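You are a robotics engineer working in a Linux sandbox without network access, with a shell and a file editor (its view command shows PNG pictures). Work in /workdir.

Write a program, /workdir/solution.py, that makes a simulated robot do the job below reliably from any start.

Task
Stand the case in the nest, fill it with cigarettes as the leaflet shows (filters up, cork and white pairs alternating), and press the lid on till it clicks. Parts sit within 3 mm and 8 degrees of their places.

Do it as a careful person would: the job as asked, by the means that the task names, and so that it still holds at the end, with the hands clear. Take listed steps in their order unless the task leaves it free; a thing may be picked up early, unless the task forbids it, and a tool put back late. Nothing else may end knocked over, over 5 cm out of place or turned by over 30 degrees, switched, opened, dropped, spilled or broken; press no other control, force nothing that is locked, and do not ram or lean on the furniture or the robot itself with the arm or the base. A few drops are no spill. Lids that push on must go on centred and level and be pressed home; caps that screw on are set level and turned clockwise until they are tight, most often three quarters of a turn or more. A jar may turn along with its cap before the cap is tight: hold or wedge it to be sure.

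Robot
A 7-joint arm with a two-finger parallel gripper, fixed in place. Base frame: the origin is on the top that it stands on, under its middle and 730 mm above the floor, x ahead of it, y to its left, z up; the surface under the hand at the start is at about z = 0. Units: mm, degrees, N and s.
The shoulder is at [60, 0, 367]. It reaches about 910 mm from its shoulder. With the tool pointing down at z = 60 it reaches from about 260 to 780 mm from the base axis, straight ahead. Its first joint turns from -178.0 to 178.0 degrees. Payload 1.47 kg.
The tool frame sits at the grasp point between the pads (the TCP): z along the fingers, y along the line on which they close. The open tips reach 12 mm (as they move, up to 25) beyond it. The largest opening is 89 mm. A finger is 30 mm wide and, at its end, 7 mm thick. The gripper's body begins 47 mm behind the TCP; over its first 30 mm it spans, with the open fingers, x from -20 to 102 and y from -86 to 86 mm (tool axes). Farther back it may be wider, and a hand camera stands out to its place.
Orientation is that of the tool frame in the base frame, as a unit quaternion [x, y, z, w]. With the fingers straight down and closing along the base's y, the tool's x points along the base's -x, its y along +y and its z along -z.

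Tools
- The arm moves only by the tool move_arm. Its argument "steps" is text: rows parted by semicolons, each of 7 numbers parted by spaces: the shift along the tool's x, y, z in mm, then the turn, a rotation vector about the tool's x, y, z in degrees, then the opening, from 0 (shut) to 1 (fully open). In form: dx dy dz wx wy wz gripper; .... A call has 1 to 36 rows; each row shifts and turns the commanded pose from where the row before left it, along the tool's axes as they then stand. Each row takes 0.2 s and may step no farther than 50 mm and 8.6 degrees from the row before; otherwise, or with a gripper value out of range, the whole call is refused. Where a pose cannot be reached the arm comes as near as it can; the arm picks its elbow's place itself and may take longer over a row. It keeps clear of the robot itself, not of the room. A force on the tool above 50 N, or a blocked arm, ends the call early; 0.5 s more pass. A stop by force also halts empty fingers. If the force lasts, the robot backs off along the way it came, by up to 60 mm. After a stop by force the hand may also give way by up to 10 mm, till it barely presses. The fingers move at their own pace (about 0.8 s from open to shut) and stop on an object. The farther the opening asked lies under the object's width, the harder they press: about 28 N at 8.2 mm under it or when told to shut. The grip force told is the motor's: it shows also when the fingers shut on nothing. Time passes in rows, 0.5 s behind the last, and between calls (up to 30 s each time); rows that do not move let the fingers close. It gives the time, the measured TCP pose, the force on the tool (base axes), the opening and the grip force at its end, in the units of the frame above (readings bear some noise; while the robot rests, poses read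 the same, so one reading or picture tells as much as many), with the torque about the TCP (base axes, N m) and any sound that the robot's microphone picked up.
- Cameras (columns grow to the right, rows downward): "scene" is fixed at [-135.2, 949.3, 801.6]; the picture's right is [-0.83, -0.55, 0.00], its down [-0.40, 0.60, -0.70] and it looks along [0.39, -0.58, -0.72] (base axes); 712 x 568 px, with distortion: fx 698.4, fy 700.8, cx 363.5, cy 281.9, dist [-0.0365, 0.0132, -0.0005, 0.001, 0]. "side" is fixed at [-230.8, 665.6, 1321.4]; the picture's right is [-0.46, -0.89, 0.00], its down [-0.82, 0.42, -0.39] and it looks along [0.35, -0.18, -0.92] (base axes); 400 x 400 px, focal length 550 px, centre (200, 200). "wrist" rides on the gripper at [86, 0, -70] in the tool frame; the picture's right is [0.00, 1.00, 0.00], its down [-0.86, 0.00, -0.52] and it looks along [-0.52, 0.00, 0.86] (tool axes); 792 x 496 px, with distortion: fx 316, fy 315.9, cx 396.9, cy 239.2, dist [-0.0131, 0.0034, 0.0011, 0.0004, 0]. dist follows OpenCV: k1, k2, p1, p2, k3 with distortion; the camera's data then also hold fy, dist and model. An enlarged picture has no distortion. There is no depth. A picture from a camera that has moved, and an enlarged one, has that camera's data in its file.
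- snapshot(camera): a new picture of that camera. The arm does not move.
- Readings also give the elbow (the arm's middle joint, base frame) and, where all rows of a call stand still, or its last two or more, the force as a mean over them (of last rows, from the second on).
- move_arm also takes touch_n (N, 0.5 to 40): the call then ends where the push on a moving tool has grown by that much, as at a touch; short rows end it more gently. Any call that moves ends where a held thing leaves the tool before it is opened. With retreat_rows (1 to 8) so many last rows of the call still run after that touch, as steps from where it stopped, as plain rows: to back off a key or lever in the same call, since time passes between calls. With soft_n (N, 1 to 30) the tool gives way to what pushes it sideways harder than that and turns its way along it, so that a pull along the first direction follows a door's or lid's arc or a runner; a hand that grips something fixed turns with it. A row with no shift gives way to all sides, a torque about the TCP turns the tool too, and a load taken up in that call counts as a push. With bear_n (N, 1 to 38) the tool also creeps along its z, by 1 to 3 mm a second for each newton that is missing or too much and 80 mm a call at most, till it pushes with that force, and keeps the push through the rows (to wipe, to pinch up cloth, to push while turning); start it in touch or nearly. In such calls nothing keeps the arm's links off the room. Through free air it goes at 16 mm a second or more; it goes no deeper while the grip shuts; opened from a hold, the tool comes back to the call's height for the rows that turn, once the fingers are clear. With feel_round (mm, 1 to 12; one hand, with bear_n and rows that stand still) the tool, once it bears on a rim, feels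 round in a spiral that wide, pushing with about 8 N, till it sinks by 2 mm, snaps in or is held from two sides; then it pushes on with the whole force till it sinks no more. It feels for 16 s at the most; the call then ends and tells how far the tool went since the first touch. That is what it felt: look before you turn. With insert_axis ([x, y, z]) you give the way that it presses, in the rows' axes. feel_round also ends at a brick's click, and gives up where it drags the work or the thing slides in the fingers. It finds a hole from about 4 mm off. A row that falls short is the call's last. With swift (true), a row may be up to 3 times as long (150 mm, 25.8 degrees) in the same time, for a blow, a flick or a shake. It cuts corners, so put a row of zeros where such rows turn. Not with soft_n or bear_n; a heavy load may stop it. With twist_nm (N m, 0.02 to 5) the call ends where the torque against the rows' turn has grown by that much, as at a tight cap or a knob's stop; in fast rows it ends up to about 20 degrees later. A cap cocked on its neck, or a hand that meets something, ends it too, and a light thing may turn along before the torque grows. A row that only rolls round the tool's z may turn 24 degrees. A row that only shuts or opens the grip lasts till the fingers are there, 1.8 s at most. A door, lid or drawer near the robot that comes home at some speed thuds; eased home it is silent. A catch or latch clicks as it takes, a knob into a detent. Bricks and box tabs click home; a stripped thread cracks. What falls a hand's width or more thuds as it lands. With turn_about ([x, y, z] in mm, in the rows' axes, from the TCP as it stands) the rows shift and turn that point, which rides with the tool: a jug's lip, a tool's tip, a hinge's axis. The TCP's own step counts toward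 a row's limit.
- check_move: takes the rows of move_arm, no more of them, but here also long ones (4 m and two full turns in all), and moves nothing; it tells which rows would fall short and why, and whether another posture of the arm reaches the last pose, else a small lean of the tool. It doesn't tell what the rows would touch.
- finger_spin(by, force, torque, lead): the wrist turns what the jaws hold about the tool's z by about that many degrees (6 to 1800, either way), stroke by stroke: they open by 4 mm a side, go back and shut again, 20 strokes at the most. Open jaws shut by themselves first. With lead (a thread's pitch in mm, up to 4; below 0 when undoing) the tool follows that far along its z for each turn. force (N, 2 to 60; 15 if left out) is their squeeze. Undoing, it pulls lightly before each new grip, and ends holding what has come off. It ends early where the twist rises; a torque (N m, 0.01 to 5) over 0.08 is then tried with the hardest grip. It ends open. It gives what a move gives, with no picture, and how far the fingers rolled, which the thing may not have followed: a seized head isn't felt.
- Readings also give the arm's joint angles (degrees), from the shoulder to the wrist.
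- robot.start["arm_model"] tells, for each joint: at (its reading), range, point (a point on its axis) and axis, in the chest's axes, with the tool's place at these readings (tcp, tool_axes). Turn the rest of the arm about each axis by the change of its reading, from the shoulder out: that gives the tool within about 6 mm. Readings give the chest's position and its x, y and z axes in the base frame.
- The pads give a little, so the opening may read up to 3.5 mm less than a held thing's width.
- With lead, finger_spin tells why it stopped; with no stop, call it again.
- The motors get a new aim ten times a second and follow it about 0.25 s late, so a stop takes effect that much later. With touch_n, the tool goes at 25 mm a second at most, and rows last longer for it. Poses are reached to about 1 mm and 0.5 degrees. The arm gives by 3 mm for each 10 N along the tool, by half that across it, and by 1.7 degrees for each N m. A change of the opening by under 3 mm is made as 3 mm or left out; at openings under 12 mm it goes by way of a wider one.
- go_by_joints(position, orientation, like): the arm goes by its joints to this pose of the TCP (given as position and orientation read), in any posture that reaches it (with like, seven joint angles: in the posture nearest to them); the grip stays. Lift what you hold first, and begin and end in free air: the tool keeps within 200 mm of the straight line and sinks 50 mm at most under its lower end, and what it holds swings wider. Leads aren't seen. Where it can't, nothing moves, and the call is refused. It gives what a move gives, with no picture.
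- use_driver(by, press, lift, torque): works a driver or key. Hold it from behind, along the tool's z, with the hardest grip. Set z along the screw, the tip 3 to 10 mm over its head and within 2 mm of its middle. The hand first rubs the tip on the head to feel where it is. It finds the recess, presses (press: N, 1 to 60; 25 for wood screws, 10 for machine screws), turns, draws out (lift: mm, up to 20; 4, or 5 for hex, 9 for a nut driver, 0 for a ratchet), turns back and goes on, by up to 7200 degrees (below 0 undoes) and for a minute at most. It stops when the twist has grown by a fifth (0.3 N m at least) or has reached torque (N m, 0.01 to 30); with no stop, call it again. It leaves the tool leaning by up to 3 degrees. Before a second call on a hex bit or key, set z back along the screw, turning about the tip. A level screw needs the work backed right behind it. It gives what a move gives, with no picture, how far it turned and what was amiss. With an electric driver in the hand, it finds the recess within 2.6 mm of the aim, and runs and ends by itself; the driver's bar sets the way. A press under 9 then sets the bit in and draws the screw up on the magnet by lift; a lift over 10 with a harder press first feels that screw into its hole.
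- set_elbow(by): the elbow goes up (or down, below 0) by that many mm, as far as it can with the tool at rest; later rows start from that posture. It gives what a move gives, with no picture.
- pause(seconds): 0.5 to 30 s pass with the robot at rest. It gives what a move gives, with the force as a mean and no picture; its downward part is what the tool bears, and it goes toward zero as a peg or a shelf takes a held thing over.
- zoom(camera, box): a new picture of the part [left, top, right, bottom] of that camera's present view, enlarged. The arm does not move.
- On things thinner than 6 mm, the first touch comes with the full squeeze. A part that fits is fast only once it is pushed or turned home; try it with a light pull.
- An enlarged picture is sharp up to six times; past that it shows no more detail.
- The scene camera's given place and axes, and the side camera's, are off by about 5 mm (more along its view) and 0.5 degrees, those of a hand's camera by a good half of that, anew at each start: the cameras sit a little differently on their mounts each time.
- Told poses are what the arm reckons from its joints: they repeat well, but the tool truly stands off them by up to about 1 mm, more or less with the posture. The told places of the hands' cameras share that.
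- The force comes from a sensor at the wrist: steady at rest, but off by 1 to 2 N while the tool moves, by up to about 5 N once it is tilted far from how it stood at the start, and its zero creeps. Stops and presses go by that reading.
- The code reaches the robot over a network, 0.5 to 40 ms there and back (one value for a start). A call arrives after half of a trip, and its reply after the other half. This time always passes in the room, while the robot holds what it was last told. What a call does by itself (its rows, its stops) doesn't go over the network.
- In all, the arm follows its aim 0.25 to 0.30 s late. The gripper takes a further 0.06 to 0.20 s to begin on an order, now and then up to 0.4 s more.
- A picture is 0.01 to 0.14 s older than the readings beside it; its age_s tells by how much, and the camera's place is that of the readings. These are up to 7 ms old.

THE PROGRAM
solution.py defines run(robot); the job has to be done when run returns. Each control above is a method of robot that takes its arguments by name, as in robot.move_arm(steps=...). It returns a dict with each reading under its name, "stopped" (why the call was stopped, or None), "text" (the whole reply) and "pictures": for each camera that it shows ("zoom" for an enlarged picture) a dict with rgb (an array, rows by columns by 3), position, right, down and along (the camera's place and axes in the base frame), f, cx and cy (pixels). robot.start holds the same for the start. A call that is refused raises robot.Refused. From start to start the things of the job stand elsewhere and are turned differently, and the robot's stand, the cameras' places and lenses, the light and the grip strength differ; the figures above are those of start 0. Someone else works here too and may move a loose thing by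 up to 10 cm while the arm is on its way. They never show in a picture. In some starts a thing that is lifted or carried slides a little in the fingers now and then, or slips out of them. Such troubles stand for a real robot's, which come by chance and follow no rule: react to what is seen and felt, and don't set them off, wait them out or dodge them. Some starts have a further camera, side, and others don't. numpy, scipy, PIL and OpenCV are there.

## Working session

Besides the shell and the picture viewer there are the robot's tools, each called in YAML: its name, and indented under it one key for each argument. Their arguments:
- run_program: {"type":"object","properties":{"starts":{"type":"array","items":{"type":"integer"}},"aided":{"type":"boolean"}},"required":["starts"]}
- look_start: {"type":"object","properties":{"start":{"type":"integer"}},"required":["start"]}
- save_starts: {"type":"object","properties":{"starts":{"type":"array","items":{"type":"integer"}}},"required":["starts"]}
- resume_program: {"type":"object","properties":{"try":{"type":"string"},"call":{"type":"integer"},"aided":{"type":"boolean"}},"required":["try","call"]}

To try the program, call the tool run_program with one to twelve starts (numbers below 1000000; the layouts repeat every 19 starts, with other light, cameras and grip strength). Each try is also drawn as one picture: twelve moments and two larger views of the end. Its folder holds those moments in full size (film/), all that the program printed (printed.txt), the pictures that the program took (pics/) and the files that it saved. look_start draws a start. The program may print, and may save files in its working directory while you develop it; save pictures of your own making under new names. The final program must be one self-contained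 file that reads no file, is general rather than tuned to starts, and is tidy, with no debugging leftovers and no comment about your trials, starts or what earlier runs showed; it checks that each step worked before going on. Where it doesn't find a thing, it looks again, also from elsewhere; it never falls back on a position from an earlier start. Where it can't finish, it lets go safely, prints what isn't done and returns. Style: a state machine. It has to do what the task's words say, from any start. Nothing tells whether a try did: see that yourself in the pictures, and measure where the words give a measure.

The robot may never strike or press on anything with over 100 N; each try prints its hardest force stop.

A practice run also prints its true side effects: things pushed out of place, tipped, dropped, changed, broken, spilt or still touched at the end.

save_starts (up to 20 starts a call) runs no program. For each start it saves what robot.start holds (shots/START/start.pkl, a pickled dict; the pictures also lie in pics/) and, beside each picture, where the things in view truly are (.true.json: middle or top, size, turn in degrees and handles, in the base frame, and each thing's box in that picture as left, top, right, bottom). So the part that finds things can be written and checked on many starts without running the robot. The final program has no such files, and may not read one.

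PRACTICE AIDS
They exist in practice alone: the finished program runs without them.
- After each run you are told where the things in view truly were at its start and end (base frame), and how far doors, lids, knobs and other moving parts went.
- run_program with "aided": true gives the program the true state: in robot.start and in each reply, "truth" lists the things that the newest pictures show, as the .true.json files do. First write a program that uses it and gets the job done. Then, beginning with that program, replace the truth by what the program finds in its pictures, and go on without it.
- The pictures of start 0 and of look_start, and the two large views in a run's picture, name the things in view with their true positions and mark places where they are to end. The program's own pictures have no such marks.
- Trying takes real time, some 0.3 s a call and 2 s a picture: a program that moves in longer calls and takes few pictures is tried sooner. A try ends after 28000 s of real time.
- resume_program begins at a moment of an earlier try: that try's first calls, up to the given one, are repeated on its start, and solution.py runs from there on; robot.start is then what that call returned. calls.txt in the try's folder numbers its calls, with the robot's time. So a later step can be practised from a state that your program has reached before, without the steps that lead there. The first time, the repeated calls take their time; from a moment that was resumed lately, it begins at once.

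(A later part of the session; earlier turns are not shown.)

```bash
cd /workdir/dev && cat p6_planner.py
```

```text
# ---------------------------------------------------------------- planning

APPROACH, HOVER, TALLEST, HIGH = 55.0, 70.0, 112.0, 400.0
FREE_AZIMUTHS = (-120, 100)


def clearance(balls, boxes, enough=25.0, floor=0.0):
    """The least distance from the balls to the blocks and the table, counted up to enough."""
    bottoms = balls[:, 2] - balls[:, 3]
    least = min(enough, bottoms.min() - floor)
    low, high = (balls[:, :3] - balls[:, 3:]).min(0) - enough, (balls[:, :3] + balls[:, 3:]).max(0) + enough
    for box in boxes:
        if (box.bounds[0] < high).all() and (box.bounds[1] > low).all():
            near = balls[bottoms < box.bounds[1][2] + enough]
            least = min(least, (box.distance(near[:, :3]) - near[:, 3]).min())
    return least


def room(poses, balls, boxes, **limits):
    """The least clearance of balls that ride on the tool, over all these poses of it."""
    return min(clearance(carry_balls(tool, balls), boxes, **limits) for tool in poses)


@functools.cache
def sweep_balls(opening, width=None):
    """The room that the hand needs to come in open, and then to shut on that width."""
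    hand = hand_balls(opening)
    shut = [skin_balls(finger_boxes(width), 7, 0)] if width else []
    return np.vstack([hand, hand - (0, 0, APPROACH / 2, 0), *shut])


class Planner:
    """Chooses grasps and ways that the arm can reach and that touch nothing."""

    def __init__(self, arm, bench):
        self.arm, self.bench, self.kinematics = arm, bench, arm.kinematics
        self.random = np.random.default_rng(0)
        self.whim = 0.0

    def load(self, thing, grip):
        return carry_balls(grip, skin_balls(self.bench.bulk(thing), 7, 0))

    def posture_at(self, tool, boxes):
        """The plain posture for a pose; None if there is none, or if the arm is not clear in it."""
        joints = self.kinematics.plain_posture(tool)
        return None if joints is None or clearance(self.kinematics.links(joints), boxes) < 12 else joints

    def posture_along(self, poses, joints, boxes):
        """The joint angles at the end of the poses; None if the arm cannot follow them or is not clear."""
        least = min(12, clearance(self.kinematics.links(joints), boxes) - 3)
        for frame in poses:
            joints = self.kinematics.solve(frame, joints)
            if joints is None or clearance(self.kinematics.links(joints), boxes) < least:
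                return None
        return joints

    def way(self, start, joints, goal, balls, boxes, spare=1.0):
        """Poses from start to goal, up, round and down; or None."""
        def free(poses, floor=0.0):
            return room(poses, balls, boxes, floor=floor)

        def climbs(frame, height):
            """Up to two free ways up from the pose: plumb, slanting inwards or outwards, or back along the fingers."""
            if height <= frame[2, 3]:
                return [[frame]]
            out, least = level(bearing(frame[:3, 3] - self.kinematics.shoulder)), min(8, free([frame]) - 0.5)
            slants = (UP, UP - 0.6 * out, UP + 0.6 * out, frame[:3, 2] / min(frame[2, 2], -0.6))
            lines = ([frame] + line(frame, shifted(frame, (height - frame[2, 3]) * slant)) for slant in slants)
            ways = (poses for poses in lines if free(poses[-1:], TALLEST) >= 18 and free(poses) >= least
                    and self.posture_at(poses[-1], boxes) is not None)
            return list(itertools.islice(ways, 2))

        if free([goal]) < spare:
            return None
        for height in (0, 190, 240, 290, 350, 420):
            ups = climbs(start, height)
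            for up, down in itertools.product(ups, climbs(goal, height) if ups else ()):
                across = self.kinematics.swing(up[-1], down[-1])
                poses = up[1:] + across + down[-2::-1]
                clear = free(up[-1:] + across, TALLEST * (len(across) > 2)) >= 18
                if clear and self.posture_along(poses, joints, boxes) is not None:
                    return poses
        return None

    def route(self, goal, spare=1.0, opening=None):
        """A way from where the tool is to the goal, for the hand and what it holds; or None."""
        bench, arm = self.bench, self.arm
        balls = hand_balls(arm.opening if opening is None else opening)
        if bench.held:
            balls = np.vstack([balls, self.load(bench.held, bench.held.local)])
        return self.way(arm.aim, arm.joints, goal, balls, bench.obstacles(), spare)

    def strain(self, tools):
        """For many tool poses at once: how awkward each is for the arm; infinite if out of the question."""
        lean = np.degrees(np.arccos(np.clip(-tools[..., 2, 2], -1, 1)))
        wrist = tools[..., :3, 3] - 300 * tools[..., :3, 2] - self.kinematics.shoulder
        stretch = np.linalg.norm(wrist, axis=-1)
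        roll = np.abs(wrap(np.degrees(np.arctan2(wrist[..., 1], wrist[..., 0])
                                      - np.arctan2(tools[..., 0, 1], -tools[..., 1, 1]))))
        cost = lean / 10 + np.maximum(stretch - 660, 0) / 10 + np.maximum(300 - stretch, 0) / 15
        cost += roll / 150 + np.maximum(roll - 130, 0) / 8
        return np.where((lean < 68) & (stretch > 170) & (stretch < 750) & (roll < 170), cost, np.inf)

    def stance(self, tool, grasp, rise, boxes):
        """What it costs to stand at a grasp, back off from it and rise, with the joint angles; or None."""
        sweep = carry_balls(tool, sweep_balls(grasp.opening, grasp.width))
        spare = clearance(sweep, boxes, enough=10)
        joints = self.posture_at(tool, boxes) if spare > 0.6 else None
        if joints is None or any(self.posture_along(line(tool, end), joints, boxes) is None
                                 for end in (backed(tool, APPROACH), raised(tool, rise))):
            return None
        return 10 - spare + self.bench.ground.depth(sweep) / 3, joints

    def choose(self, thing, goals, sight=None, skew=False):
        """The best grasp that serves both where the thing is and at one of the goals, with that goal; or None.

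        sight is a point that the hand's camera should see on the way down. skew allows grasps that tip the thing."""
        grasps = [grasp for grasp in thing.shape.grasps if skew or not grasp.skew]
        bulk, boxes = self.bench.bulk(thing), self.bench.obstacles(*self.bench.pack(thing))
        picks, holds = thing.frame @ [grasp.tool for grasp in grasps], np.array([grasp.held for grasp in grasps])
        costs = self.strain(picks) - [grasp.worth for grasp in grasps] + self.whim * self.random.random(len(grasps))
        usable = np.flatnonzero(costs < np.inf)
        costs = costs[usable] + self.strain(np.array(goals)[:, None] @ holds[usable])

        @functools.cache
        def picking(k):
            own = room([grasps[k].tool], sweep_balls(grasps[k].opening), bulk, floor=-np.inf)
            return self.stance(picks[k], grasps[k], thing.rise, boxes) if own > 2.5 else None

        @functools.cache
        def reachable(k):
            return bool(self.route(backed(picks[k], APPROACH), opening=grasps[k].opening))

        best, lowest, trials, hopeless = None, np.inf, 0, set()
        for g, n in zip(*np.unravel_index(np.argsort(costs, axis=None), costs.shape)):
            k = usable[n]
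            if costs[g, n] >= lowest or trials > (100 if best else 1500):
                break
            kind = (g, holds[k, :3, :3].tobytes())
            if kind in hopeless or not picking(k) or costs[g, n] + picking(k)[0] >= lowest:
                continue
            trials += 1
            tool = goals[g] @ holds[k]
            placing = self.stance(tool, grasps[k], HOVER, boxes)
            if placing:
                eye = carry(raised(tool, HOVER / 2), CAMERA_MOUNT[:3, 3])
                blind = sight is not None and any(box.hides(eye, sight[None])[0] for box in boxes)
                cost = costs[g, n] + picking(k)[0] + placing[0] + 4 * blind
                if cost >= lowest:
                    continue
                balls = np.vstack([hand_balls(grasps[k].width), self.load(thing, inverse(holds[k]))])
                lifted = raised(picks[k], thing.rise)
                if reachable(k) and self.way(lifted, picking(k)[1], raised(tool, HOVER), balls, boxes):
                    best, lowest = (grasps[k], goals[g]), cost
                else:
                    hopeless.add(kind)
                    trials += 30
        return best

    def placing(self, goals, grasp):
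        """The best of the goals that the held thing can be brought to; or None."""
        tools = np.array(goals) @ inverse(self.bench.held.local)
        costs = self.strain(tools)
        for k in np.argsort(costs)[:np.isfinite(costs).sum()]:
            if self.stance(tools[k], grasp, HOVER, self.bench.obstacles()) and self.route(raised(tools[k], HOVER)):
                return goals[k]
        return None

    def waystations(self, thing):
        """Lists of poses where the thing can be set down to be taken anew, the more useful list first."""
        shape, shoulder = thing.shape, self.kinematics.shoulder
        spots = self.bench.free_spots(shoulder, thing)
        if isinstance(shape, Cigarette):
            twins = shape.twins[::2]
            slots = [seat for base, seat in self.bench.seats(thing) if base in self.bench.stands]
            standing = [slot @ twin for slot in slots for twin in twins]
        else:
            twins = shape.twins
            standing = [shape.resting(np.eye(4), *spot[:2], yaw) for spot in spots for yaw in range(0, 360, 30)]
        lying = [shape.resting(pose(turn([90, 0, 0])) @ twin, *spot[:2], bearing(spot - shoulder) + yaw, 0.7)
                 for spot in spots for twin in twins for yaw in (60, 90, 120, 240, 270, 300)]
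        filled = len(self.bench.pack(thing)) > 1
        return [goals for goals in (standing, [] if filled else lying) if goals]

    def stroke(self, thing):
        """Two tool poses between which the shut fingers push a cigarette lengthwise till an end lies open; or None."""
        boxes, options = self.bench.obstacles(thing), []
        for tail in carry(thing.frame, [UP * 0, UP * CIGARETTE_LENGTH]):
            heading = bearing(thing.centre - tail)
            ahead, left = level(heading), level(heading + 90)
            track = tail + ahead * np.arange(CIGARETTE_LENGTH + 10, 260, 5)[:, None]
            spare = np.min([box.distance(track) for box in boxes], axis=0)
            steps = next((k for k in range(4, len(track)) if spare[:k].min() > 0 and spare[k - 4:k].min() > 15), None)
            if steps is None:
                continue
            radius = np.linalg.norm((track[steps] - self.kinematics.shoulder)[:2])
            cost = steps / 4 + abs(radius - 480) / 50 + self.bench.ground.depth(track[:steps])
            leans, asides = (0, -15, 15, -30, 30, -45, 45), (0, -0.6, 0.6, -0.9, 0.9)
            for swivel, drag, roll, aside in itertools.product(range(0, 360, 90), leans, leans, asides):
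                axes = turn(left * drag) @ turn(ahead * roll) @ hand_axes(heading + swivel)
                length, width, height = np.abs(np.array([ahead, left, UP]) @ axes[:, :2]) @ (15, 7)
                tips = tail - (length + 5) * ahead + aside * width * left + (height - 1.5) * UP
                start = pose(axes, tips - axes[:, 2] * finger_reach(0))
                fingers = block(30, 14, 0, finger_reach(0)).at(start)
                if fingers.distance(tail - ahead * np.arange(40)[:, None]).min() < 1:
                    end = shifted(start, ahead * (20 + 5 * steps))
                    options.append((cost + self.strain(start) + 2 * abs(aside) - min(drag, 0) / 5, start, end))
        for cost, start, end in sorted(options, key=lambda option: option[0]):
            poses = [backed(start, APPROACH / 2), start, *line(start, end, 15)]
            if cost < np.inf and room(poses, hand_balls(0), boxes) > 2:
                joints = self.posture_at(start, boxes)
                feasible = joints is not None and self.posture_along(poses, joints, boxes) is not None
                if feasible and self.route(poses[0], opening=0):
                    return start, end
        return None

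    def viewpoints(self, target, distance, turns, pitch=0):
        """For each turn away from straight out: tool poses from which the hand's camera sees the target."""
        azimuth = bearing(target - self.kinematics.shoulder)
        aside = CAMERA_MOUNT[0, 3] - 0.34 * (distance - CAMERA_MOUNT[2, 3])
        for angle in turns:
            upright = hand_axes(azimuth + angle, pitch)
            leaning = [turn(level(azimuth - 90) * lean) @ upright for lean in (0, 15, 30, 45, -20)]
            tools = [pose(axes, target - axes @ (aside, 0, distance)) for axes in leaning]
            yield [tool for tool in tools if not any(box.hides(carry(tool, CAMERA_MOUNT[:3, 3]), target[None])[0]
                                                     for box in self.bench.screens())]

    def straighten(self):
        """The elbow drifts aside as the tool moves. Set it right by the joints, where the empty hand has room."""
        arm, boxes = self.arm, self.bench.obstacles()
        plain = self.posture_at(arm.aim, boxes)
        if self.bench.held or (plain is not None and abs(plain[2] - arm.joints[2]) < 35):
            return
        balls = hand_balls(arm.opening)
        least = min(8, room([arm.aim], balls, boxes) - 0.5)
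        for lift in (line(arm.aim, raised(arm.aim, rise)) for rise in (0, 70, 150)):
            joints, plain = self.posture_along(lift, arm.joints, boxes), self.posture_at(lift[-1], boxes)
            if joints is None or plain is None or room(lift, balls, boxes) < least:
                continue
            sway = [self.kinematics.forward(angles)[0] for angles in np.linspace(joints, plain, 12)]
            if room(sway, balls, boxes, enough=45) > 40:
                if arm.follow(lift):
                    arm.untwist(lift[-1], plain)
                return

    def go(self, goals, spare=1.0):
        """Take the tool to the first goal that has a free way and that much room to spare; False if none has."""
        self.straighten()
        route = next(filter(None, (self.route(goal, spare) for goal in goals)), None)
        if route and not self.arm.follow(route):
            raise Setback("the arm was stopped on its way")
        return bool(route)

    def go_home(self, azimuth=None):
        """Rise above everything and take up the plain posture."""
        arm, shoulder = self.arm, self.kinematics.shoulder
        out = arm.tool[:3, 3] - shoulder
        azimuth = np.clip(bearing(out) if azimuth is None else azimuth, *FREE_AZIMUTHS)
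        homes = [pose(hand_axes(azimuth, 28), np.r_[shoulder[:2], HIGH] + level(azimuth) * radius)
                 for radius in (400, 470, 540)]
        if not self.go(homes):
            arm.slide(UP * max(0, HIGH - arm.tool[2, 3]) - level(bearing(out)) * max(0, np.hypot(*out[:2]) - 600), 40)
            arm.untwist(homes[0], self.kinematics.plain_posture(homes[0]))
```

```bash
cd /workdir/dev && cat p5_bench.py; sed -n 120,200p z_dev.py; cat resnap.py
```

```text
# ---------------------------------------------------------------- the bench


class Thing:
    """A thing of the job, with its pose as last seen; sure is cleared when that pose is in doubt.

    It moves along with its base, which is the thing that it stands in, or the arm.
    snags counts the times that no way was found to take it."""

    def __init__(self, shape, frame, base=None):
        self.shape, self.sure, self.snags = shape, True, 0
        self.put(frame, base)

    def put(self, frame, base=None):
        self.base = base
        self.frame = frame

    @property
    def frame(self):
        return self.base.frame @ self.local if self.base else self.local

    @frame.setter
    def frame(self, frame):
        self.local = inverse(self.base.frame) @ frame if self.base else frame

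    @property
    def centre(self):
        return self.shape.centre(self.frame)

    @property
    def corners(self):
        return carry(self.frame, self.shape.corners)

    @property
    def rise(self):
        """How far it has to be lifted to come free."""
        rim = self.base.corners[:, 2].max() if isinstance(self.base, Thing) else 0
        return max(50, rim + 15 - self.corners[:, 2].min())

    def solids(self):
        return self.shape.solids(self.frame)

    def rides(self, other):
        return self.base is other or (isinstance(self.base, Thing) and self.base.rides(other))


class Ground:
    """A map of the table top: how far round each spot it is bare, and how high other things are heaped."""

    def __init__(self, views, known):
        ticks = np.arange(-950, 951, 10.0)
        self.grid = np.stack(np.meshgrid(ticks, ticks, [0.0], indexing="ij"), -1)[:, :, 0]
        witnesses = votes = 0
        for view in views:
            shown = view.shows(self.grid, blinds=[box.grown(6) for box in known])
            witnesses, votes = witnesses + shown, votes + shown * (view.sample("table", view.project(self.grid)) > 0)
        self.bare = 10 * cv2.distanceTransform(np.uint8(votes > 0), cv2.DIST_L2, 3)
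        heaped = cv2.morphologyEx(np.uint8((witnesses > 0) & (votes == 0)), cv2.MORPH_OPEN, np.ones((3, 3)))
        self.heap = np.minimum(20 * cv2.distanceTransform(heaped, cv2.DIST_L2, 3), 55)

    def depth(self, points):
        """How deep the points reach into a heap."""
        cells = np.clip(np.round((points[:, :2] + 950) / 10).astype(int), 0, len(self.heap) - 1)
        return max(0, (self.heap[cells[:, 0], cells[:, 1]] - points[:, 2]).max())


class Bench:
    """All that is known about the things round the robot, and which of them is in the fingers."""

    def __init__(self):
        self.things, self.cigarettes, self.stands = [], [], []
        self.leaflet = self.nest = self.case = self.lid = self.ground = self.held = None

    def add(self, shape, frame, base=None):
        self.things.append(Thing(shape, frame, base))
        return self.things[-1]

    def pack(self, thing):
        """The thing with all that moves along with it."""
        return [other for other in self.things if thing and (other is thing or other.rides(thing))]

    def bulk(self, thing):
        """The blocks of the thing's pack, in its own frame."""
        return [box.at(inverse(thing.frame)) for other in self.pack(thing) for box in other.solids()]

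    def obstacles(self, *ignored):
        standing = [thing for thing in self.things if thing.sure or not isinstance(thing.shape, Cigarette)]
        ignored = [*ignored, *self.pack(self.held)]
        return ROBOT_STAND + [box for thing in standing if thing not in ignored for box in thing.solids()]

    def screens(self):
        """The blocks that are tall enough to hide a thing altogether."""
        return ROBOT_STAND + [box.grown(12) for box in self.leaflet.solids()]

    def rivals(self, thing):
        """The other things that are known for sure and that might be taken for this one."""
        return [other for other in self.things
                if other not in (thing, self.leaflet) and other.sure and other.shape.telltale == thing.shape.telltale]

    def suggestions(self, thing, views, area):
        """Rough poses for a thing that is sought, leaving out what is known to be something else."""
        masks = [box.grown(3) for other in self.rivals(thing) for box in other.solids()]
        if not isinstance(thing.shape, Cigarette):
            return suggest(thing.shape, [view.without(masks) for view in views], area, self.screens())
        views = [view.without(masks + self.leaflet.solids()[:1]) for view in views]
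        found = stick_candidates(thing.shape, views, area, self.screens())
        found += [polish(thing.shape, seat, judge_of(thing.shape, views), IN_THE_RACK) for _, seat in self.seats(thing)]
        return distinct(thing.shape, [fit for fit in found if self.admits(thing, fit[0])], views, 0.3)

    def seats(self, thing):
        """The free places that the thing can sit in, each as the thing that has it and as a pose."""
        seats = {CASE: [(self.nest, CASE_SEAT)], LID: [(self.case, LID_SEAT)]}.get(thing.shape, [])
        if isinstance(thing.shape, Cigarette):
            seats = [(self.case, cell_seat(*cell)) for cell in CELLS]
            seats += [(stand, slot) for stand in self.stands for slot in stand.shape.slots]
        seats = [(base, base.frame @ seat) for base, seat in seats]
        return [(base, seat) for base, seat in seats
                if all(gap(seat, other.frame)[0] > 6 for other in self.rivals(thing))]

    def seats_near(self, thing):
        return [seat for _, seat in self.seats(thing) if np.linalg.norm(seat[:2, 3] - thing.centre[:2]) < 70]

    def settle(self, thing, frame):
        """Note where a thing has been seen, and with that what it sits in."""
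        thing.put(frame)
        thing.sure = True
        for base, seat in self.seats(thing):
            if enters(thing.shape, frame, seat):
                thing.put(frame, base)
        if thing is self.case and self.sits(thing):
            thing.frame = levelled(frame, CASE_HEIGHT)

    def anchor(self, target):
        """Give the nest, or the case in it, the height that it must have: a single view trades height for distance."""
        target.frame = raised(target.frame, NEST_FLOOR * (target is self.case) - target.frame[2, 3])

    def admits(self, thing, frame):
        """Whether the thing can be in that pose: it may stand in a seat, but it cannot lie inside anything else."""
        holders = [base for base, seat in self.seats(thing)
                   if any(enters(thing.shape, frame @ end, seat) for end in (np.eye(4), thing.shape.upended))]
        nested = self.pack(thing) + [other for other, holder in itertools.product(self.things, holders)
                                     if other is holder or holder.rides(other)]
        others = [other for other in self.things if other.sure and other not in nested]
        if isinstance(thing.shape, Cigarette):
            axis = carry(frame, STATIONS[:, None] * UP)
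            solids = ROBOT_STAND + [box for other in others for box in other.solids()]
            return all(box.distance(axis).min() > -7 and box.distance(axis).mean() > 3 for box in solids)
        solids = [box for other in others if other not in self.cigarettes for box in other.solids()]
        return all(box.distance(thing.shape.centre(frame)) > 6 for box in solids)

    def sits(self, thing, within=5, slant=5):
        """Whether the case or the lid is in its seat, less than within above it and leaning by less than slant."""
        errors = [seat_error(thing.frame, seat) for base, seat in self.seats(thing) if base is thing.base]
        return any(above < within and leaning < slant for _, above, leaning in errors)

    def filling(self):
        """The cigarettes that are down in a cell of their kind, by cell."""
        inside = [thing for thing in self.cigarettes if thing.sure and thing.base is self.case]
        return {cell: thing for thing, (cell, kind) in itertools.product(inside, CELLS.items())
                if thing.shape.kind == kind and max(seat_error(thing.local, cell_seat(*cell))[:2]) < 5}

    def free_spots(self, shoulder, thing, count=3):
        """Bare places within easy reach where the thing can be set down."""
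        grid = self.ground.grid.reshape(-1, 3)
        radius = np.linalg.norm(grid[:, :2] - shoulder[:2], axis=1)
        handy = (radius > 330) & (radius < 640)
        grid, radius, bare = grid[handy], radius[handy], self.ground.bare.ravel()[handy]
        spare = np.min([box.distance(grid) for box in self.obstacles(thing)] + [bare + 10], axis=0)
        detour = np.linalg.norm(grid - self.nest.centre, axis=1)
        worth = np.minimum(spare, 120) - 0.2 * np.abs(radius - 480) - 0.03 * detour
        worth[spare < thing.shape.radius + 12] = -np.inf
        spots = []
        while len(spots) < count and worth.max() > -np.inf:
            spots.append(grid[worth.argmax()])
            worth[np.linalg.norm(grid - spots[-1], axis=1) < 80] = -np.inf
        return spots


def seat_error(frame, seat):
    """How far a pose is from a seat: sideways, upwards, and in the angle of its upright axis."""
    frame = inverse(seat) @ frame
    return np.hypot(*frame[:2, 3]), frame[2, 3], tilt(frame)


def enters(shape, frame, seat):
    """Whether a thing in that pose is in the seat, be it only part of the way."""
    aside, above, leaning = seat_error(frame, seat)
    play, slant = (5, 6) if isinstance(shape, Cigarette) else (12, 12)
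    return aside < play and -5 < above < 28 and leaning < slant


def around(place, by):
    return [place + by * np.array(corner) for corner in itertools.product((-1, 1), repeat=2)]


def find_stands(views, area):
    """The poses of the two stands, by kind; empty where they are not both seen."""
    places = likely_places(views, "wood", 15, 150, area, 6)
    found = [[search(shape, views, around(place, 20), 14, keep=2)[0] for place in places] for shape in STANDS.values()]
    pairs = [pair for pair in itertools.product(*found) if 150 < gap(pair[0][0], pair[1][0])[0] < 750]
    best = max(pairs, key=lambda pair: pair[0][1] + pair[1][1], default=())
    stands = {kind: frame for kind, (frame, _) in zip(STANDS, best) if paint_match(STANDS[kind], frame, views) > 0.27}
    return stands if len(stands) == len(STANDS) else {}


def identify_stand(shape, guess, views, others):
    """The pose of a stand in the neighbourhood of the guess that fits the views best, with its share of good edges."""
    places = [guess[:2, 3], *likely_places(views, "wood", 15, 150, (*guess[:2, 3], 150), 2)]
    fits = search(shape, views, [near for place in places for near in around(place, 20)], 14, keep=5)
    for hunt, twins in ((12, [np.eye(4)]), (4, Shape.twins)):
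        fits = [fit_edges(shape, frame @ twin, views, ON_THE_TABLE, hunt, others, wobble=2 * WOBBLE)
                for frame, _ in fits for twin in twins]
    return max(fits, key=lambda fit: merit(shape, fit, views, others))


def find_leaflet(views, area):
    places = [near for place in likely_places(views, "paper", 100, 250, area, 2) for near in around(place, 45)]
    found = search(LEAFLET, views, places, 28, keep=3)
    return next((frame for frame, _ in found if paint_match(LEAFLET, frame, views) > 0.45), None)


def distinct(shape, found, views, least):
    """Of scored poses, the best one at each place, if it matches the views that well; the best come first."""
    kept = []
    for frame, _ in sorted(found, key=lambda result: -result[1]):
        apart = all(np.linalg.norm(shape.centre(frame) - shape.centre(other)) > 25 for other in kept)
        if apart and match(shape, frame, views) > least:
            kept.append(frame)
    return kept


def suggest(shape, views, area, blinds):
    """Rough poses of a loose thing, one for each place where the views may show it."""
    paint, height, size = shape.telltale
    places = likely_places(views, paint, height, size, area, 8, blinds)
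    found = [search(shape, views, around(place, 20) if size > 120 else [place], 11, shape.floors, keep=1)[0]
             for place in places]
    return distinct(shape, found, views, 0.15)


def stick_candidates(shape, views, area, blinds):
    """Scored poses of a cigarette that may lie or lean anywhere, on the table or on another thing."""
    return [search_stick(shape, views, np.r_[place, height], 5)
            for height, count in ((4, 8), (15, 4), (30, 3), (50, 2), (90, 2), (118, 1))
            for place in likely_places(views, "streak", height, 22, area, count, blinds)]
                f=shifted(pose(place=c)@flat_pose(0,0,0,rnd.uniform(-15,15))@pose(place=-c)@t.frame,by)
                pts=carry(f,np.vstack([b.skin(15) for b in t.shape.boxes]))
                if all(b.distance(pts).min()>3 for b in s.bench.obstacles(*s.bench.pack(t))): t.frame=f; log('PRINT SHIFT',t.shape.name,by); break
    return _fetch(s)
Job.fetch=fetch
def print(*a): builtins.print(*a); log('PRINT',*a)
def run(robot):
    t0=time.process_time()
    try: CTX['job']=job=Job(Rec(robot)); job.run()
    except Exception: log(traceback.format_exc()); builtins.print(traceback.format_exc()[-600:])
    finally:
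        import resource
        builtins.print(f'calls {len(REC)} cpu {time.process_time()-t0:.0f} mem {resource.getrusage(0).ru_maxrss//1000}')
import sys,os; sys.path.insert(0,sys.argv[1])
import devlib,rp
for run in sys.argv[2:]:
    p=rp.folder(run)+'/snaps.pkl'
    if os.path.exists(p): os.remove(p)
    devlib.CTX['snapto']=p; rp.replay(run)
```

```bash
cd /workdir/runs/042_start65556 && head -140 log.txt | grep -v "held(\|scene\|target" | cut -c1-150 | sed -n 1,200p | tail -70
```

```text
[63]   REPLY move_arm stopped in row 13: touch [535.7, 110.8, 68.5] | None [-0.2, 0.8, 0.5] 71.3
[64] lowered case [554.1  98.5  14.7] [-0.1  0.8  0.4]
[70] identify case [555.2  97.4  50.8] tilt 0.3 moved [ 1.1 -1.1  0.1] 0.5deg q0.82 m0.84 err [0.2 0.4 0.8] tilt 0
[70] choose cork cigarette 24 w8/24 skew 0 lean 0/0 head 25/10 to [535.4  80.6  59.8] 0.1s
[72] racked cork cigarette [598.3 284.1  61.2] tilt 0.1 moved [-1.1 -0.1  0. ] 0.0deg q0.97 m0.76 err [-0.7  1.1  0.2] tilt 0
[75] grip True 21.9 7.6
[86]   REPLY move_arm stopped in row 22: touch [535.4, 80.1, 125.0] | None [0.3, 0.3, 0.4] 7.6
[87] lowered cork cigarette [537.3  80.4  21.3] [0.2 0.3 0.2]
[90] incell cork cigarette [536.   80.9  69. ] tilt 0.4 moved [-0.5  0.7  0.8] 0.4deg q0.83 m0.87 err [2.  0.9 1. ] tilt 0
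[90] choose cork cigarette 24 w8/24 skew 0 lean 0/0 head 25/10 to [546.7  72.9  59.2] 0.1s
[92] racked cork cigarette [649.5 222.2  61.4] tilt 0.1 moved [-1.7 -1.   0.3] 0.2deg q0.94 m0.77 err [-0.5  0.2  0.4] tilt 0
[95] grip True 22.1 7.6
[109] lowered cork cigarette [545.4  73.   43. ] [-0.1  0.2  0. ]
[112] incell cork cigarette [545.2  72.8  68.7] tilt 0.2 moved [-0.2 -0.9  0. ] 0.2deg q0.96 m0.61 err [ 0.2 -0.2  0.7] tilt 0
[112] choose cork cigarette 24 w8/24 skew 0 lean 0/0 head 25/10 to [549.7 101.6  59.6] 0.0s
[114] racked cork cigarette [640.3 319.   61.2] tilt 0.1 moved [-1.1 -0.9 -0. ] 0.0deg q0.98 m0.78 err [-0.7 -0.   0.2] tilt 0
[117] grip True 21.9 7.6
[119]   REPLY move_arm DELIBERATE DROP [567.6, 128.0, 239.3] | None [-0.2, 0.2, 0.0] 5.8
[120] PRINT deliver: the thing slipped out of the fingers
[125] idstick cork cigarette [568.4 124.4  44. ] tilt 14.6 moved [ 0.9 -3.7 -6. ] 14.7deg q0.57 m0.23 err [ 34.4  44.4 -24. ] tilt 0
[125] idstick cork cigarette [562.2 121.7  67.8] tilt 12.3 moved [ 5.2  9.9 -0.8] 13.6deg q0.46 m0.25 err [28.2 41.7 -0.2] tilt 0
[125] idstick cork cigarette [533.4  78.3  64.4] tilt 4.1 moved [ -9.  -13.   -4.2] 8.4deg q0.45 m0.00 err [-0.6 -1.7 -3.6] tilt 0
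[125] idstick cork cigarette [566.5 100.5  61.2] tilt 144.5 moved [ 0.7 -0.8 -2.6] 1.3deg q0.59 m0.65 err [21.5 27.5 -6.8] tilt 0
[127] untwist [ 11.3  19.2   1.6 114.2  -0.6  46.6 -89.6]
[132] suggest cork cigarette [548.  93. 116.] [548. 129.  52.] [567. 115. 109.] [534. 138.  16.] 5.4s err [2.6 2.3 2.1] tilt 54
[136] idstick cork cigarette [545.6  91.8 115.5] tilt 54.2 moved [-2.  -1.5 -0.5] 4.1deg q0.79 m0.85 err [0.6 0.8 1.5] tilt 54
[136] idstick cork cigarette [565.4 121.3  69. ] tilt 1.3 moved [ 1.1 -0.8  0.4] 2.0deg q0.38 m0.30 err [31.4 41.3  1. ] tilt 0
[136] idstick cork cigarette [564.2  92.3  59. ] tilt 9.0 moved [  7.2 -19.6  -9.6] 10.6deg q0.37 m0.17 err [19.2 19.3 -9. ] tilt 0
[136] idstick cork cigarette [545.5  91.7 115.4] tilt 54.2 moved [0.7 1.  1.1] 3.7deg q0.80 m0.88 err [0.5 0.7 1.4] tilt 54
[136] choose cork cigarette 24 w8/24 skew 0 lean 39/15 head 57/10 to [549.7 101.6  59.6] 0.1s
[138] confirm cork cigarette [545.1  91.  115.3] tilt 54.0 moved [-0.4 -0.8 -0.1] 0.2deg q0.94 m0.90 err [ 0.1 -0.   1.3] tilt 54
[141] grip True 21.5 7.9
[152] lowered cork cigarette [550.  101.3  38.2] [ 0.2 -0.1  0. ]
[155] incell cork cigarette [549.7 101.2  68.7] tilt 0.2 moved [-0.5 -0.3  0.3] 0.2deg q0.98 m0.92 err [-0.3  0.2  0.7] tilt 0
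[155] choose cork cigarette 24 w8/24 skew 0 lean 10/10 head 25/10 to [560.5  94.2  59.5] 0.1s
[157] racked cork cigarette [691.3 258.7  61.1] tilt 0.1 moved [-1.8 -0.1 -0. ] 0.0deg q0.96 m0.63 err [-0.7  1.7  0.1] tilt 0
[160] grip True 22.1 7.6
[171] lowered cork cigarette [560.4  93.6  45.6] [-0.3  0.5  0.2]
[174] incell cork cigarette [559.9  93.6  68.6] tilt 0.2 moved [-0.1 -0.2 -0.1] 0.2deg q0.99 m0.62 err [-0.1  0.6  0.6] tilt 0
[174] choose cork cigarette 24 w8/24 skew 0 lean 10/10 head 25/10 to [564.2 121.7  59.7] 0.1s
[176] racked cork cigarette [682.5 354.4  61.2] tilt 0.0 moved [-0.8 -1.   0. ] 0.0deg q0.98 m0.67 err [-0.5  0.4  0.2] tilt 0
[179] grip True 21.9 7.6
[190] lowered cork cigarette [564.1 121.3  45. ] [-0.2  0.6  0.2]
[193] incell cork cigarette [564.  121.2  68.2] tilt 0.2 moved [-0.3 -0.1  0.1] 0.2deg q0.99 m0.75 err [0.  0.2 0.2] tilt 0
[193] choose cork cigarette 24 w8/24 skew 0 lean 20/20 head 25/10 to [574.6 114.   59.2] 0.1s
[195] racked cork cigarette [733.9 291.8  61.1] tilt 0.1 moved [-1.1 -2.6  0. ] 0.0deg q0.93 m0.39 err [-0.1 -1.2  0.1] tilt 0
[198] grip True 21.6 7.6
[209] lowered cork cigarette [574.1 113.2  46.8] [-0.2  0.4  0.8]
[212] incell cork cigarette [574.6 113.5  67.9] tilt 0.2 moved [ 0.5 -0.5 -0.3] 0.2deg q0.87 m0.44 err [-0.4 -0.5 -0.1] tilt 0
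[212] choose white cigarette 24 w8/24 skew 0 lean 0/0 head -23/25 to [542.   90.4  59.1] 0.2s
[214] racked white cigarette [ 298.7 -132.    61.2] tilt 0.1 moved [-1.4  0.6  0. ] 0.1deg q0.97 m0.32 err [-0.3  1.   0.2] tilt 0
[217] grip True 21.3 7.9
[228] lowered white cigarette [542.8  90.1  42.6] [-0.2  0.3  0.5]
[231] incell white cigarette [542.4  90.9  68.8] tilt 0.1 moved [-0.3 -0.1  0.6] 0.1deg q0.96 m0.29 err [ 0.4 -0.1  0.8] tilt 0
[231] choose white cigarette 24 w8/24 skew 0 lean 0/0 head -23/10 to [553.1  83.7  59.1] 0.1s
[233] racked white cigarette [ 338.9 -102.3   61.2] tilt 0.1 moved [-1.3  0.4  0. ] 0.0deg q0.98 m0.30 err [-1.1  0.7  0.2] tilt 0
[236] grip True 21.4 7.9
[247] lowered white cigarette [553.2  83.2  43.4] [0.  0.3 0.6]
[250] incell white cigarette [552.9  83.3  68.8] tilt 0.0 moved [ 0.  -0.4  0.2] 0.0deg q0.97 m0.68 err [-0.1  0.3  0.8] tilt 0
[250] choose white cigarette 24 w8/24 skew 0 lean 0/0 head -8/10 to [557.2 111.6  59.6] 0.1s
[252] racked white cigarette [379.5 -73.3  61.1] tilt 0.1 moved [-0.8 -0.4  0. ] 0.1deg q0.99 m0.28 err [-0.5 -0.3  0.1] tilt 0
[255] grip True 22.4 7.6
[257]   REPLY move_arm DELIBERATE DROP [520.7, 50.5, 290.3] | thud [-0.1, 0.4, 0.6] 5.8
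[258] PRINT deliver: the thing slipped out of the fingers
[263] idstick white cigarette [519.2  48.3  50.9] tilt 12.2 moved [-1.2 -2.5  0.9] 14.4deg q0.18 m0.57 err [-22.8 -42.7 -17.1] tilt 0
[263] idstick white cigarette [493.8   8.1  14.3] tilt 99.6 moved [ 2.   1.8 -3. ] 174.0deg q0.77 m0.89 err [0.8 0.1 2.3] tilt 99
[267] idstick white cigarette [492.8   7.7  12.9] tilt 99.9 moved [-1.1 -0.3 -1.4] 0.3deg q0.98 m1.00 err [-0.2 -0.3  0.9] tilt 99
[267] idstick white cigarette [492.7   7.7  12.9] tilt 99.9 moved [-0.8 -0.4 -3.2] 6.5deg q0.94 m1.00 err [-0.3 -0.3  0.9] tilt 99
[267] choose white cigarette 24 NONE 0.2s
[267] choose white cigarette 108 NONE 0.2s
```

```bash
cd /workdir/dev && cat p3_shapes.py; cat rp.py sn.py
```

```text
# ---------------------------------------------------------------- the things

CIGARETTE_LENGTH, CIGARETTE_WIDTH, FILTER_LENGTH = 100.0, 8.0, 30.0
CELL_PITCH, CELL_MOUTH = 12.6, 11.3
CASE_WIDTH, CASE_DEPTH, CASE_SHOULDER, CASE_HEIGHT, CASE_FLOOR = 72.5, 34.8, 60.0, 72.0, 4.0
LID_HEIGHT = 48.0
NEST_FLOOR, NEST_HEIGHT = 14.0, 36.0
BOARD_TOP, RACK_TOP = 11.0, 46.0
HALF_TURN = flat_pose(0, 0, 0, 180)
CASE_SEAT = flat_pose(0, 0, NEST_FLOOR, 0)
LID_SEAT = flat_pose(0, 0, CASE_SHOULDER, 0)
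# The leaflet's pattern, by column and row, in the order of its steps.
CELLS = {(column, row): "white" if column % 2 else "cork" for column in (-2, 0, 2, -1, 1) for row in (-1, 1)}


def rectangle(x, y, z, at=(0, 0)):
    corners = [(at[0] + i * x / 2, at[1] + j * y / 2, z) for i, j in ((-1, -1), (1, -1), (1, 1), (-1, 1))]
    return list(zip(corners, corners[1:] + corners[:1]))


def posts(x, y, z_low, z_high):
    return [((i * x / 2, j * y / 2, z_low), (i * x / 2, j * y / 2, z_high)) for i in (-1, 1) for j in (-1, 1)]


class Grasp:
    """A way to hold a thing, from the tool's axes and the middle of the finger tips in the thing's frame.

    tool is where the hand goes, held is where it is once the fingers have shut. With a skew the two differ:
    the hand comes in aslant, and the pads tip the thing as they shut."""

    def __init__(self, axes, tips, width, worth, play=16, skew=0):
        self.held = pose(axes, tips - axes[:, 2] * finger_reach(width))
        pads = pose(place=(0, 0, finger_reach(width) - 9))
        self.tool = self.held @ pads @ pose(turn([skew, 0, 0])) @ inverse(pads) if skew else self.held
        self.width, self.opening, self.worth, self.skew = width, min(width + play, FULL_OPENING), worth, skew


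def points_along(edges):
    """Rows of a point and a direction, spread along straight edges."""
    rows = []
    for a, b in np.array(edges, float):
        length = np.linalg.norm(b - a)
        rows += [np.r_[a + (b - a) / length * along, (b - a) / length]
                 for along in np.linspace(1.8, length - 1.8, max(2, int(length / 2.5)))]
    return np.array(rows).reshape(-1, 6)


class Shape:
    """What a thing looks like: solid blocks, painted patches and sharp edges, all in its own frame."""

    rests = [np.eye(4)]
    twins = [np.eye(4), HALF_TURN]
    floors = (0, 0)
    telltale = None

    def __init__(self, name, solids, spacing, edges=(), mark=None):
        self.name = name
        self.boxes = [box for box, _ in solids]
        self.corners = np.vstack([box.corners() for box in self.boxes])
        self.middle = (self.corners.min(0) + self.corners.max(0)) / 2
        self.radius = np.linalg.norm(self.corners - self.middle, axis=1).max()
        self.upended = pose(turn([180, 0, 0]), 2 * self.middle * (0, 1, 1))
        self.patches = {}
        for box, paint in solids:
            for points, normal, area in box.faces(spacing):
                bare = np.min([other.distance(points + normal * 0.5) for other in self.boxes], axis=0) > 0
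                for point in points[bare]:
                    self.add_patch(point, normal * area, mark(point, normal, paint) if mark else paint)
        self.sharp_edges = self.all_edges = points_along(edges)

    def add_patch(self, point, facing, paint):
        """A spot of paint; facing is its normal times its weight."""
        if paint:
            self.patches.setdefault(paint, []).append(np.r_[point, facing])

    def add_apron(self, x, y, spacing, paint):
        """Expect that paint on the table along a rectangle round the thing."""
        for a, b in np.array(rectangle(x, y, 0)):
            for point in np.linspace(a, b, int(np.linalg.norm(b - a) / spacing), endpoint=False):
                self.add_patch(point, UP * spacing ** 2, paint)

    def solids(self, frame):
        return [box.at(frame) for box in self.boxes]

    def outline(self, eye, rough):
        """Points on the edges, and the edges' directions there; rounded edges serve for a rough fit only."""
        return np.hsplit(self.all_edges if rough else self.sharp_edges, 2)

    def pinched(self, across, opening):
        """The shape as it looks between fingers that have shut to that opening, along the direction across."""
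        axis, scale, shape = np.abs(across).argmax(), np.ones(6), copy.copy(self)
        scale[axis] = np.clip(opening / np.ptp(self.corners[:, axis]), 0.94, 1)
        middle = np.r_[self.middle, 0, 0, 0]
        shape.sharp_edges = shape.all_edges = (self.sharp_edges - middle) * scale + middle
        shape.boxes = [Box(*(np.array([box.low, box.high]) - self.middle) * scale[:3] + self.middle)
                       for box in self.boxes]
        return shape

    def centre(self, frame):
        return carry(frame, self.middle)

    def nearest_twin(self, frame, other):
        """Of the poses that look the same as frame, the one that is turned least from the other."""
        return min((frame @ twin for twin in self.twins), key=lambda twin: gap(twin, other)[1])

    def resting(self, rest, x, y, yaw, floor=0.0):
        """The pose in which it lies on the floor in the way of rest, with its middle over x, y."""
        frame = flat_pose(0, 0, 0, yaw) @ rest
        return shifted(frame, np.r_[[x, y] - self.centre(frame)[:2], floor - carry(frame, self.corners)[:, 2].min()])


class Packet(Shape):
    """The case or its lid. The frame is in the middle of the lower end, with x along the width.

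    It is held lightly, since a lid that has been dented no longer fits."""

    rests = [np.eye(4), pose(turn([90, 0, 0])), pose(turn([0, 90, 0])), pose(turn([180, 0, 0]))]
    floors = (0, BOARD_TOP + 1)
    telltale = ("navy or gold", 35, 55)
    squeeze, slack = 4.5, 5

    def grasps(self):
        """The ways to take it by two opposite faces of its blue part."""
        body, grasps = self.boxes[0], []
        variants = [*itertools.product((11, 17, 25, 32), (0, -9, 9), (16, 8), (0,)),
                    *itertools.product((17, 24), (0,), (20,), (-14, -7, 7, 14))]
        for axis, side, angle in itertools.product(range(3), (-1, 1), np.arange(0, 360, 7.5)):
            across, width = np.eye(3)[axis] * side, np.ptp(self.corners[:, axis])
            ahead = turn(across * angle) @ np.eye(3)[axis - 1]
            axes = np.c_[np.cross(across, ahead), across, ahead]
            surface = body.middle - ahead * (body.half / np.maximum(np.abs(ahead), 1e-6)).min()
            for depth, aside, play, skew in variants:
                tips = surface + ahead * depth + axes[:, 0] * aside
                tips[axis] = self.middle[axis]
                worth = (2, 0, -6)[axis] - abs(depth - 25) / 4 - abs(aside) / 3 - (play < 16) * 4 - abs(skew)
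                grasps.append(Grasp(axes, tips, width, worth, play, skew))
        return grasps


class Cigarette(Shape):
    """Its frame is at the lit end, with z towards the filter."""

    rests = [pose(turn([90, 0, 0]))]
    twins = [flat_pose(0, 0, 0, angle) for angle in range(0, 360, 15)]
    squeeze, slack = 3, 1.8

    def __init__(self, kind):
        super().__init__(kind + " cigarette", [(block(7, 7, 0, CIGARETTE_LENGTH), None)], 50)
        self.kind = kind

    def grasps(self):
        """The ways to take it: from an end, near an end with a corner of the fingers, or across."""
        ways = [(pitch, UP * (CIGARETTE_LENGTH - 18), 0, 16) for pitch in (0, 10, 20, 30, 45, -15, -30)]
        for pitch, beyond, play in itertools.product((35, 45, 55, 65, -45, -55), (3, 1.7), (16, 8)):
            tips = np.sign(pitch) * (level(0) * beyond - 15 * hand_axes(0, pitch)[:, 0]) + UP * (CIGARETTE_LENGTH - 14)
            ways.append((pitch, tips, 2 * beyond - 14 - (play < 16) * 4, play))
        for height, pitch, play in itertools.product((55, 70, 85, 96, 104), (90, -90), (16, 8)):
            tips = UP * height + 3 * hand_axes(0, pitch)[:, 2]
            ways.append((pitch, tips, -10 - (height - 50) / 15 - (play < 16) * 4, play))
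        turns = [end @ twin for end in (np.eye(4), self.upended) for twin in self.twins]
        return [Grasp(frame[:3, :3] @ hand_axes(0, pitch), carry(frame, tips), CIGARETTE_WIDTH, worth, play)
                for frame in turns for pitch, tips, worth, play in ways]

    def squared(self, frame):
        """The same pose, rolled so that its y axis is level."""
        return pose(turn([0, 0, bearing(frame[:3, 2])]) @ turn([0, tilt(frame), 0]), frame[:3, 3])

    def outline(self, eye, rough):
        radius, ahead = CIGARETTE_WIDTH / 2, bearing(eye)
        spread = np.degrees(np.arccos(min(1, radius / np.hypot(*eye[:2]))))
        points = [level(ahead + side * spread) * radius + UP * z for side in (-1, 1) for z in np.arange(2, 99, 2.5)]
        directions = [UP] * len(points)
        for z in (0, CIGARETTE_LENGTH - FILTER_LENGTH, CIGARETTE_LENGTH):
            end_seen = (z == 0 and eye[2] < 0) or (z == CIGARETTE_LENGTH and eye[2] > z)
            for angle in ahead + np.linspace(-55, 55, 19) + 180 * end_seen:
                points.append(level(angle) * radius + UP * z)
                directions.append(level(angle + 90))
        return np.array(points), np.array(directions)


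def cell_seat(column, row):
    """The pose of a cigarette in a cell, in the case's frame."""
    return pose(place=(column * CELL_PITCH, row * CELL_PITCH / 2, CASE_FLOOR))


def make_case():
    def mark(point, normal, paint):
        label = paint == "blue" and abs(normal[1]) > 0.5 and abs(point[0]) < 29 and 16 < point[2] < 37
        return "label" if label else paint

    edges = rectangle(CASE_WIDTH, CASE_DEPTH, 0) + rectangle(CASE_WIDTH, CASE_DEPTH, CASE_SHOULDER)
    edges += posts(CASE_WIDTH, CASE_DEPTH, 0, CASE_SHOULDER) + rectangle(66.1, 28.2, CASE_SHOULDER)
    edges += posts(66.1, 28.2, CASE_SHOULDER, 69) + rectangle(64.2, 26.3, CASE_HEIGHT)
    for cell in CELLS:
        edges += rectangle(CELL_MOUTH, CELL_MOUTH, CASE_HEIGHT, cell_seat(*cell)[:2, 3])
    solids = [(block(CASE_WIDTH, CASE_DEPTH, 0, CASE_SHOULDER), "blue"),
              (block(66, 28, CASE_SHOULDER, CASE_HEIGHT), "gold")]
    return Packet("case", solids, 6, edges, mark)


def make_lid():
    def mark(point, normal, paint):
        if abs(normal[1]) > 0.5 and abs(point[0]) < 29 and 29 < point[2] < 38:
            return "print"
        if abs(normal[1]) > 0.5 and abs(point[0]) < 5 and 7 < point[2] < 21:
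            return None
        return "hollow" if normal[2] < -0.5 else paint

    edges = rectangle(CASE_WIDTH, CASE_DEPTH, 0) + rectangle(CASE_WIDTH, CASE_DEPTH, LID_HEIGHT)
    edges += posts(CASE_WIDTH, CASE_DEPTH, 0, LID_HEIGHT)
    lid = Packet("lid", [(block(CASE_WIDTH, CASE_DEPTH, 0, LID_HEIGHT), "blue")], 6, edges, mark)
    for side, x, z in itertools.product((-1, 1), (-2, 2), (11, 14, 17)):
        lid.add_patch((x, side * CASE_DEPTH / 2, z), (0, side * 70, 0), "gold")
    return lid


def make_nest():
    edges = rectangle(90.7, 53, NEST_HEIGHT) + rectangle(79.3, 41.4, NEST_HEIGHT)
    nest = Shape("nest", [(block(140, 96, 0, 12), "grey"), (block(90.7, 53, 12, NEST_HEIGHT), "grey")], 9, edges)
    nest.all_edges = points_along(edges + rectangle(139.4, 95.4, 11.5))
    nest.telltale = ("grey", 20, 100)
    nest.add_apron(175, 131, 12, "table")
    return nest


def make_stand(kind):
    rows, places = {"cork": ((-40, 40), (-55, 0, 55)), "white": ((40,), (-75, -25, 25, 75))}[kind]
    solids, edges = [(block(210, 160, 0, BOARD_TOP), "wood")], rectangle(210, 160, BOARD_TOP)
    for row in rows:
        solids.append((block(places[-1] * 2 + 40, 24, BOARD_TOP, RACK_TOP, (0, row)), "wood"))
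        edges += rectangle(places[-1] * 2 + 40, 24, RACK_TOP, (0, row))
    stand = Shape(kind + " stand", solids, 14, edges)
    stand.add_apron(245, 195, 16, "table")
    stand.kind, stand.twins, stand.telltale = kind, Shape.twins[:len(rows)], ("wood", 15, 150)
    stand.slots = [flat_pose(x, y, BOARD_TOP, 0) for y in rows for x in places]
    for slot, z, angle in itertools.product(stand.slots, range(44, 100, 8), (0, 90, 180, 270)):
        paint = FILTER_PAINT[kind] if z > CIGARETTE_LENGTH - FILTER_LENGTH else "paper"
        stand.add_patch(carry(slot, UP * z), level(angle) * 250, paint + " stick")
    return stand


def make_leaflet():
    """Its frame is at the middle of the lower edge, with y towards the back."""
    sheet = pose(turn([-27.3, 0, 0]))
    solids = [(Box((-210, 0, 0), (210, 5, 298), sheet), None), (Box((-210, 0, 0), (210, 190, 5)), None)]
    leaflet = Shape("leaflet", solids, 200)
    for x, z in itertools.product(np.arange(-222, 223, 12), np.arange(-18, 320, 12)):
        edge = min(210 - abs(x), z, 298 - z)
        if z > 0 and abs(edge) < 19:
            leaflet.add_patch(carry(sheet, (x, 0, z)), -sheet[:3, 1] * 144, "paper" if edge > 0 else "not paper")
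        elif z < 0:
            leaflet.add_patch((x, z, 0), UP * 144, "table")
        elif x % 36 == 6 and z % 36 == 6:
            leaflet.add_patch(carry(sheet, (x, 0, z)), -sheet[:3, 1] * 400, "paper")
    return leaflet


FILTER_PAINT = {"cork": "cork", "white": "paper"}
CASE, LID, NEST, LEAFLET = make_case(), make_lid(), make_nest(), make_leaflet()
LID_MOUTH = Shape("mouth", [(LID.boxes[0], None)], 50, rectangle(66.7, 29, 0))
STANDS = {kind: make_stand(kind) for kind in FILTER_PAINT}
CIGARETTES = {kind: Cigarette(kind) for kind in FILTER_PAINT}


"""replay a recorded try offline: python rp.py RUN [upto]"""
import sys,glob,pickle,cv2,numpy as np
def folder(n): return sorted(glob.glob(f'/workdir/runs/{n}*'))[-1]
def records(n,upto=10**6,decode=True):
    R=[]
    with open(folder(n)+'/rec.pkl','rb') as f:
        while len(R)<=upto:
            try: r=pickle.load(f)
            except EOFError: break
            R+=r if isinstance(r,list) else [r]
    for _,_,r in R:
        if decode:
            for p in r['pictures'].values(): p['rgb']=cv2.imdecode(p['rgb'],1)
    return R
class End(BaseException): pass
class Fake:
    Refused=RuntimeError
    def __init__(s,R,upto): s.R=R; s.k=0; s.start=R[0][2]; s.upto=upto
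    def __getattr__(s,n):
        def f(**k):
            if s.k+1>=min(len(s.R),s.upto+1): raise End
            s.k+=1
            if s.R[s.k][0]!=n: print('DIVERGED at',s.k,n,s.R[s.k][0]); raise End
            if 'refused' in s.R[s.k][2]: raise s.Refused(s.R[s.k][2]['refused'])
            return s.R[s.k][2]
        return f
def replay(n,upto=10**6):
    import devlib
    devlib.CTX['replay']=1; devlib.REC.clear(); devlib.LOG.clear()
    try: devlib.run(Fake(records(n,upto),upto))
    except End: pass
    return devlib.CTX['job']
if __name__=='__main__':
    from mont import mont
    R=records(sys.argv[1]); idx=eval(sys.argv[2]); idx=[i for i in idx if i<len(R) and R[i][2]['pictures']]
    mont([list(R[i][2]['pictures'].values())[0]['rgb'] for i in idx],int(sys.argv[3]),int(sys.argv[4]),labels=idx)
"""load saved fits: snaps(run) -> list of (call, tag, args), truth(run,call)"""
import pickle,functools,cv2,numpy as np
from rp import folder,records
import lib
from lib import *
np.set_printoptions(linewidth=200,precision=1,suppress=True)
SH={s.name:s for s in (CASE,LID,NEST,*STANDS.values(),*CIGARETTES.values())}
@functools.lru_cache(2)
def recs(run): return records(run,decode=False)
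def unpack(x,run,cams):
    if isinstance(x,list): return [unpack(y,run,cams) for y in x]
    if isinstance(x,tuple) and x and isinstance(x[0],str):
        if x[0]=='box': return Box(*x[1:])
        if x[0]=='shape': return SH[x[1]]
        p=dict(list(recs(run)[x[1]][2]['pictures'].values())[0]); p['rgb']=cv2.imdecode(p['rgb'],1)
        c=cams.setdefault(x[2],Camera()); c.offset,c.table=x[3],x[4]
        v=View(p,c,unpack(x[5],run,cams)); v.index,v.name=x[1],x[2]; return v
    return x
def snaps(run,want=lambda call,tag,name:True):
    with open(folder(run)+'/snaps.pkl','rb') as f:
        while True:
            try: call,tag,a=pickle.load(f)
            except EOFError: return
            if want(call,tag,a[0][1]): yield call,tag,unpack(a,run,{})
def truth(run,call,shape):
    key={'case':'cigarette case','lid':'case lid','nest':'packing nest'}.get(shape.name,shape.name.replace(' stand',' tip stand').replace(' cig','-tipped cig'))
    for _,_,r in recs(run)[call::-1]:
        T=r.get('truth')
        if T is not None:
            c=[t for t in (T['things'] if isinstance(T,dict) else T) if t['name']==key and 'centre' in t]
            if c: return c
    return []
def err(run,call,shape,f):
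    c=truth(run,call,shape)
    if not c: return np.full(3,np.nan),np.nan
    t=min(c,key=lambda t:np.linalg.norm(shape.centre(f)-t['centre'])); return shape.centre(f)-t['centre'],t['tilt']
def draw(v,items):
    im=v.rgb.copy(); im[~v.known]=im[~v.known]//2+np.uint8([40,0,40])
    for sh,fr in items:
        own,_=sh.outline(carry(inverse(fr),v.frame[:3,3]),False); P=carry(fr,own); ok=np.ones(len(P),bool)
        for b in sh.solids(fr): ok&=~b.hides(v.frame[:3,3],P,.8)
        for p in v.project(P[ok]):
            if abs(p).max()<3000: cv2.circle(im,tuple(int(c*16) for c in p),24,(255,0,0),-1,16,4)
    return im
```

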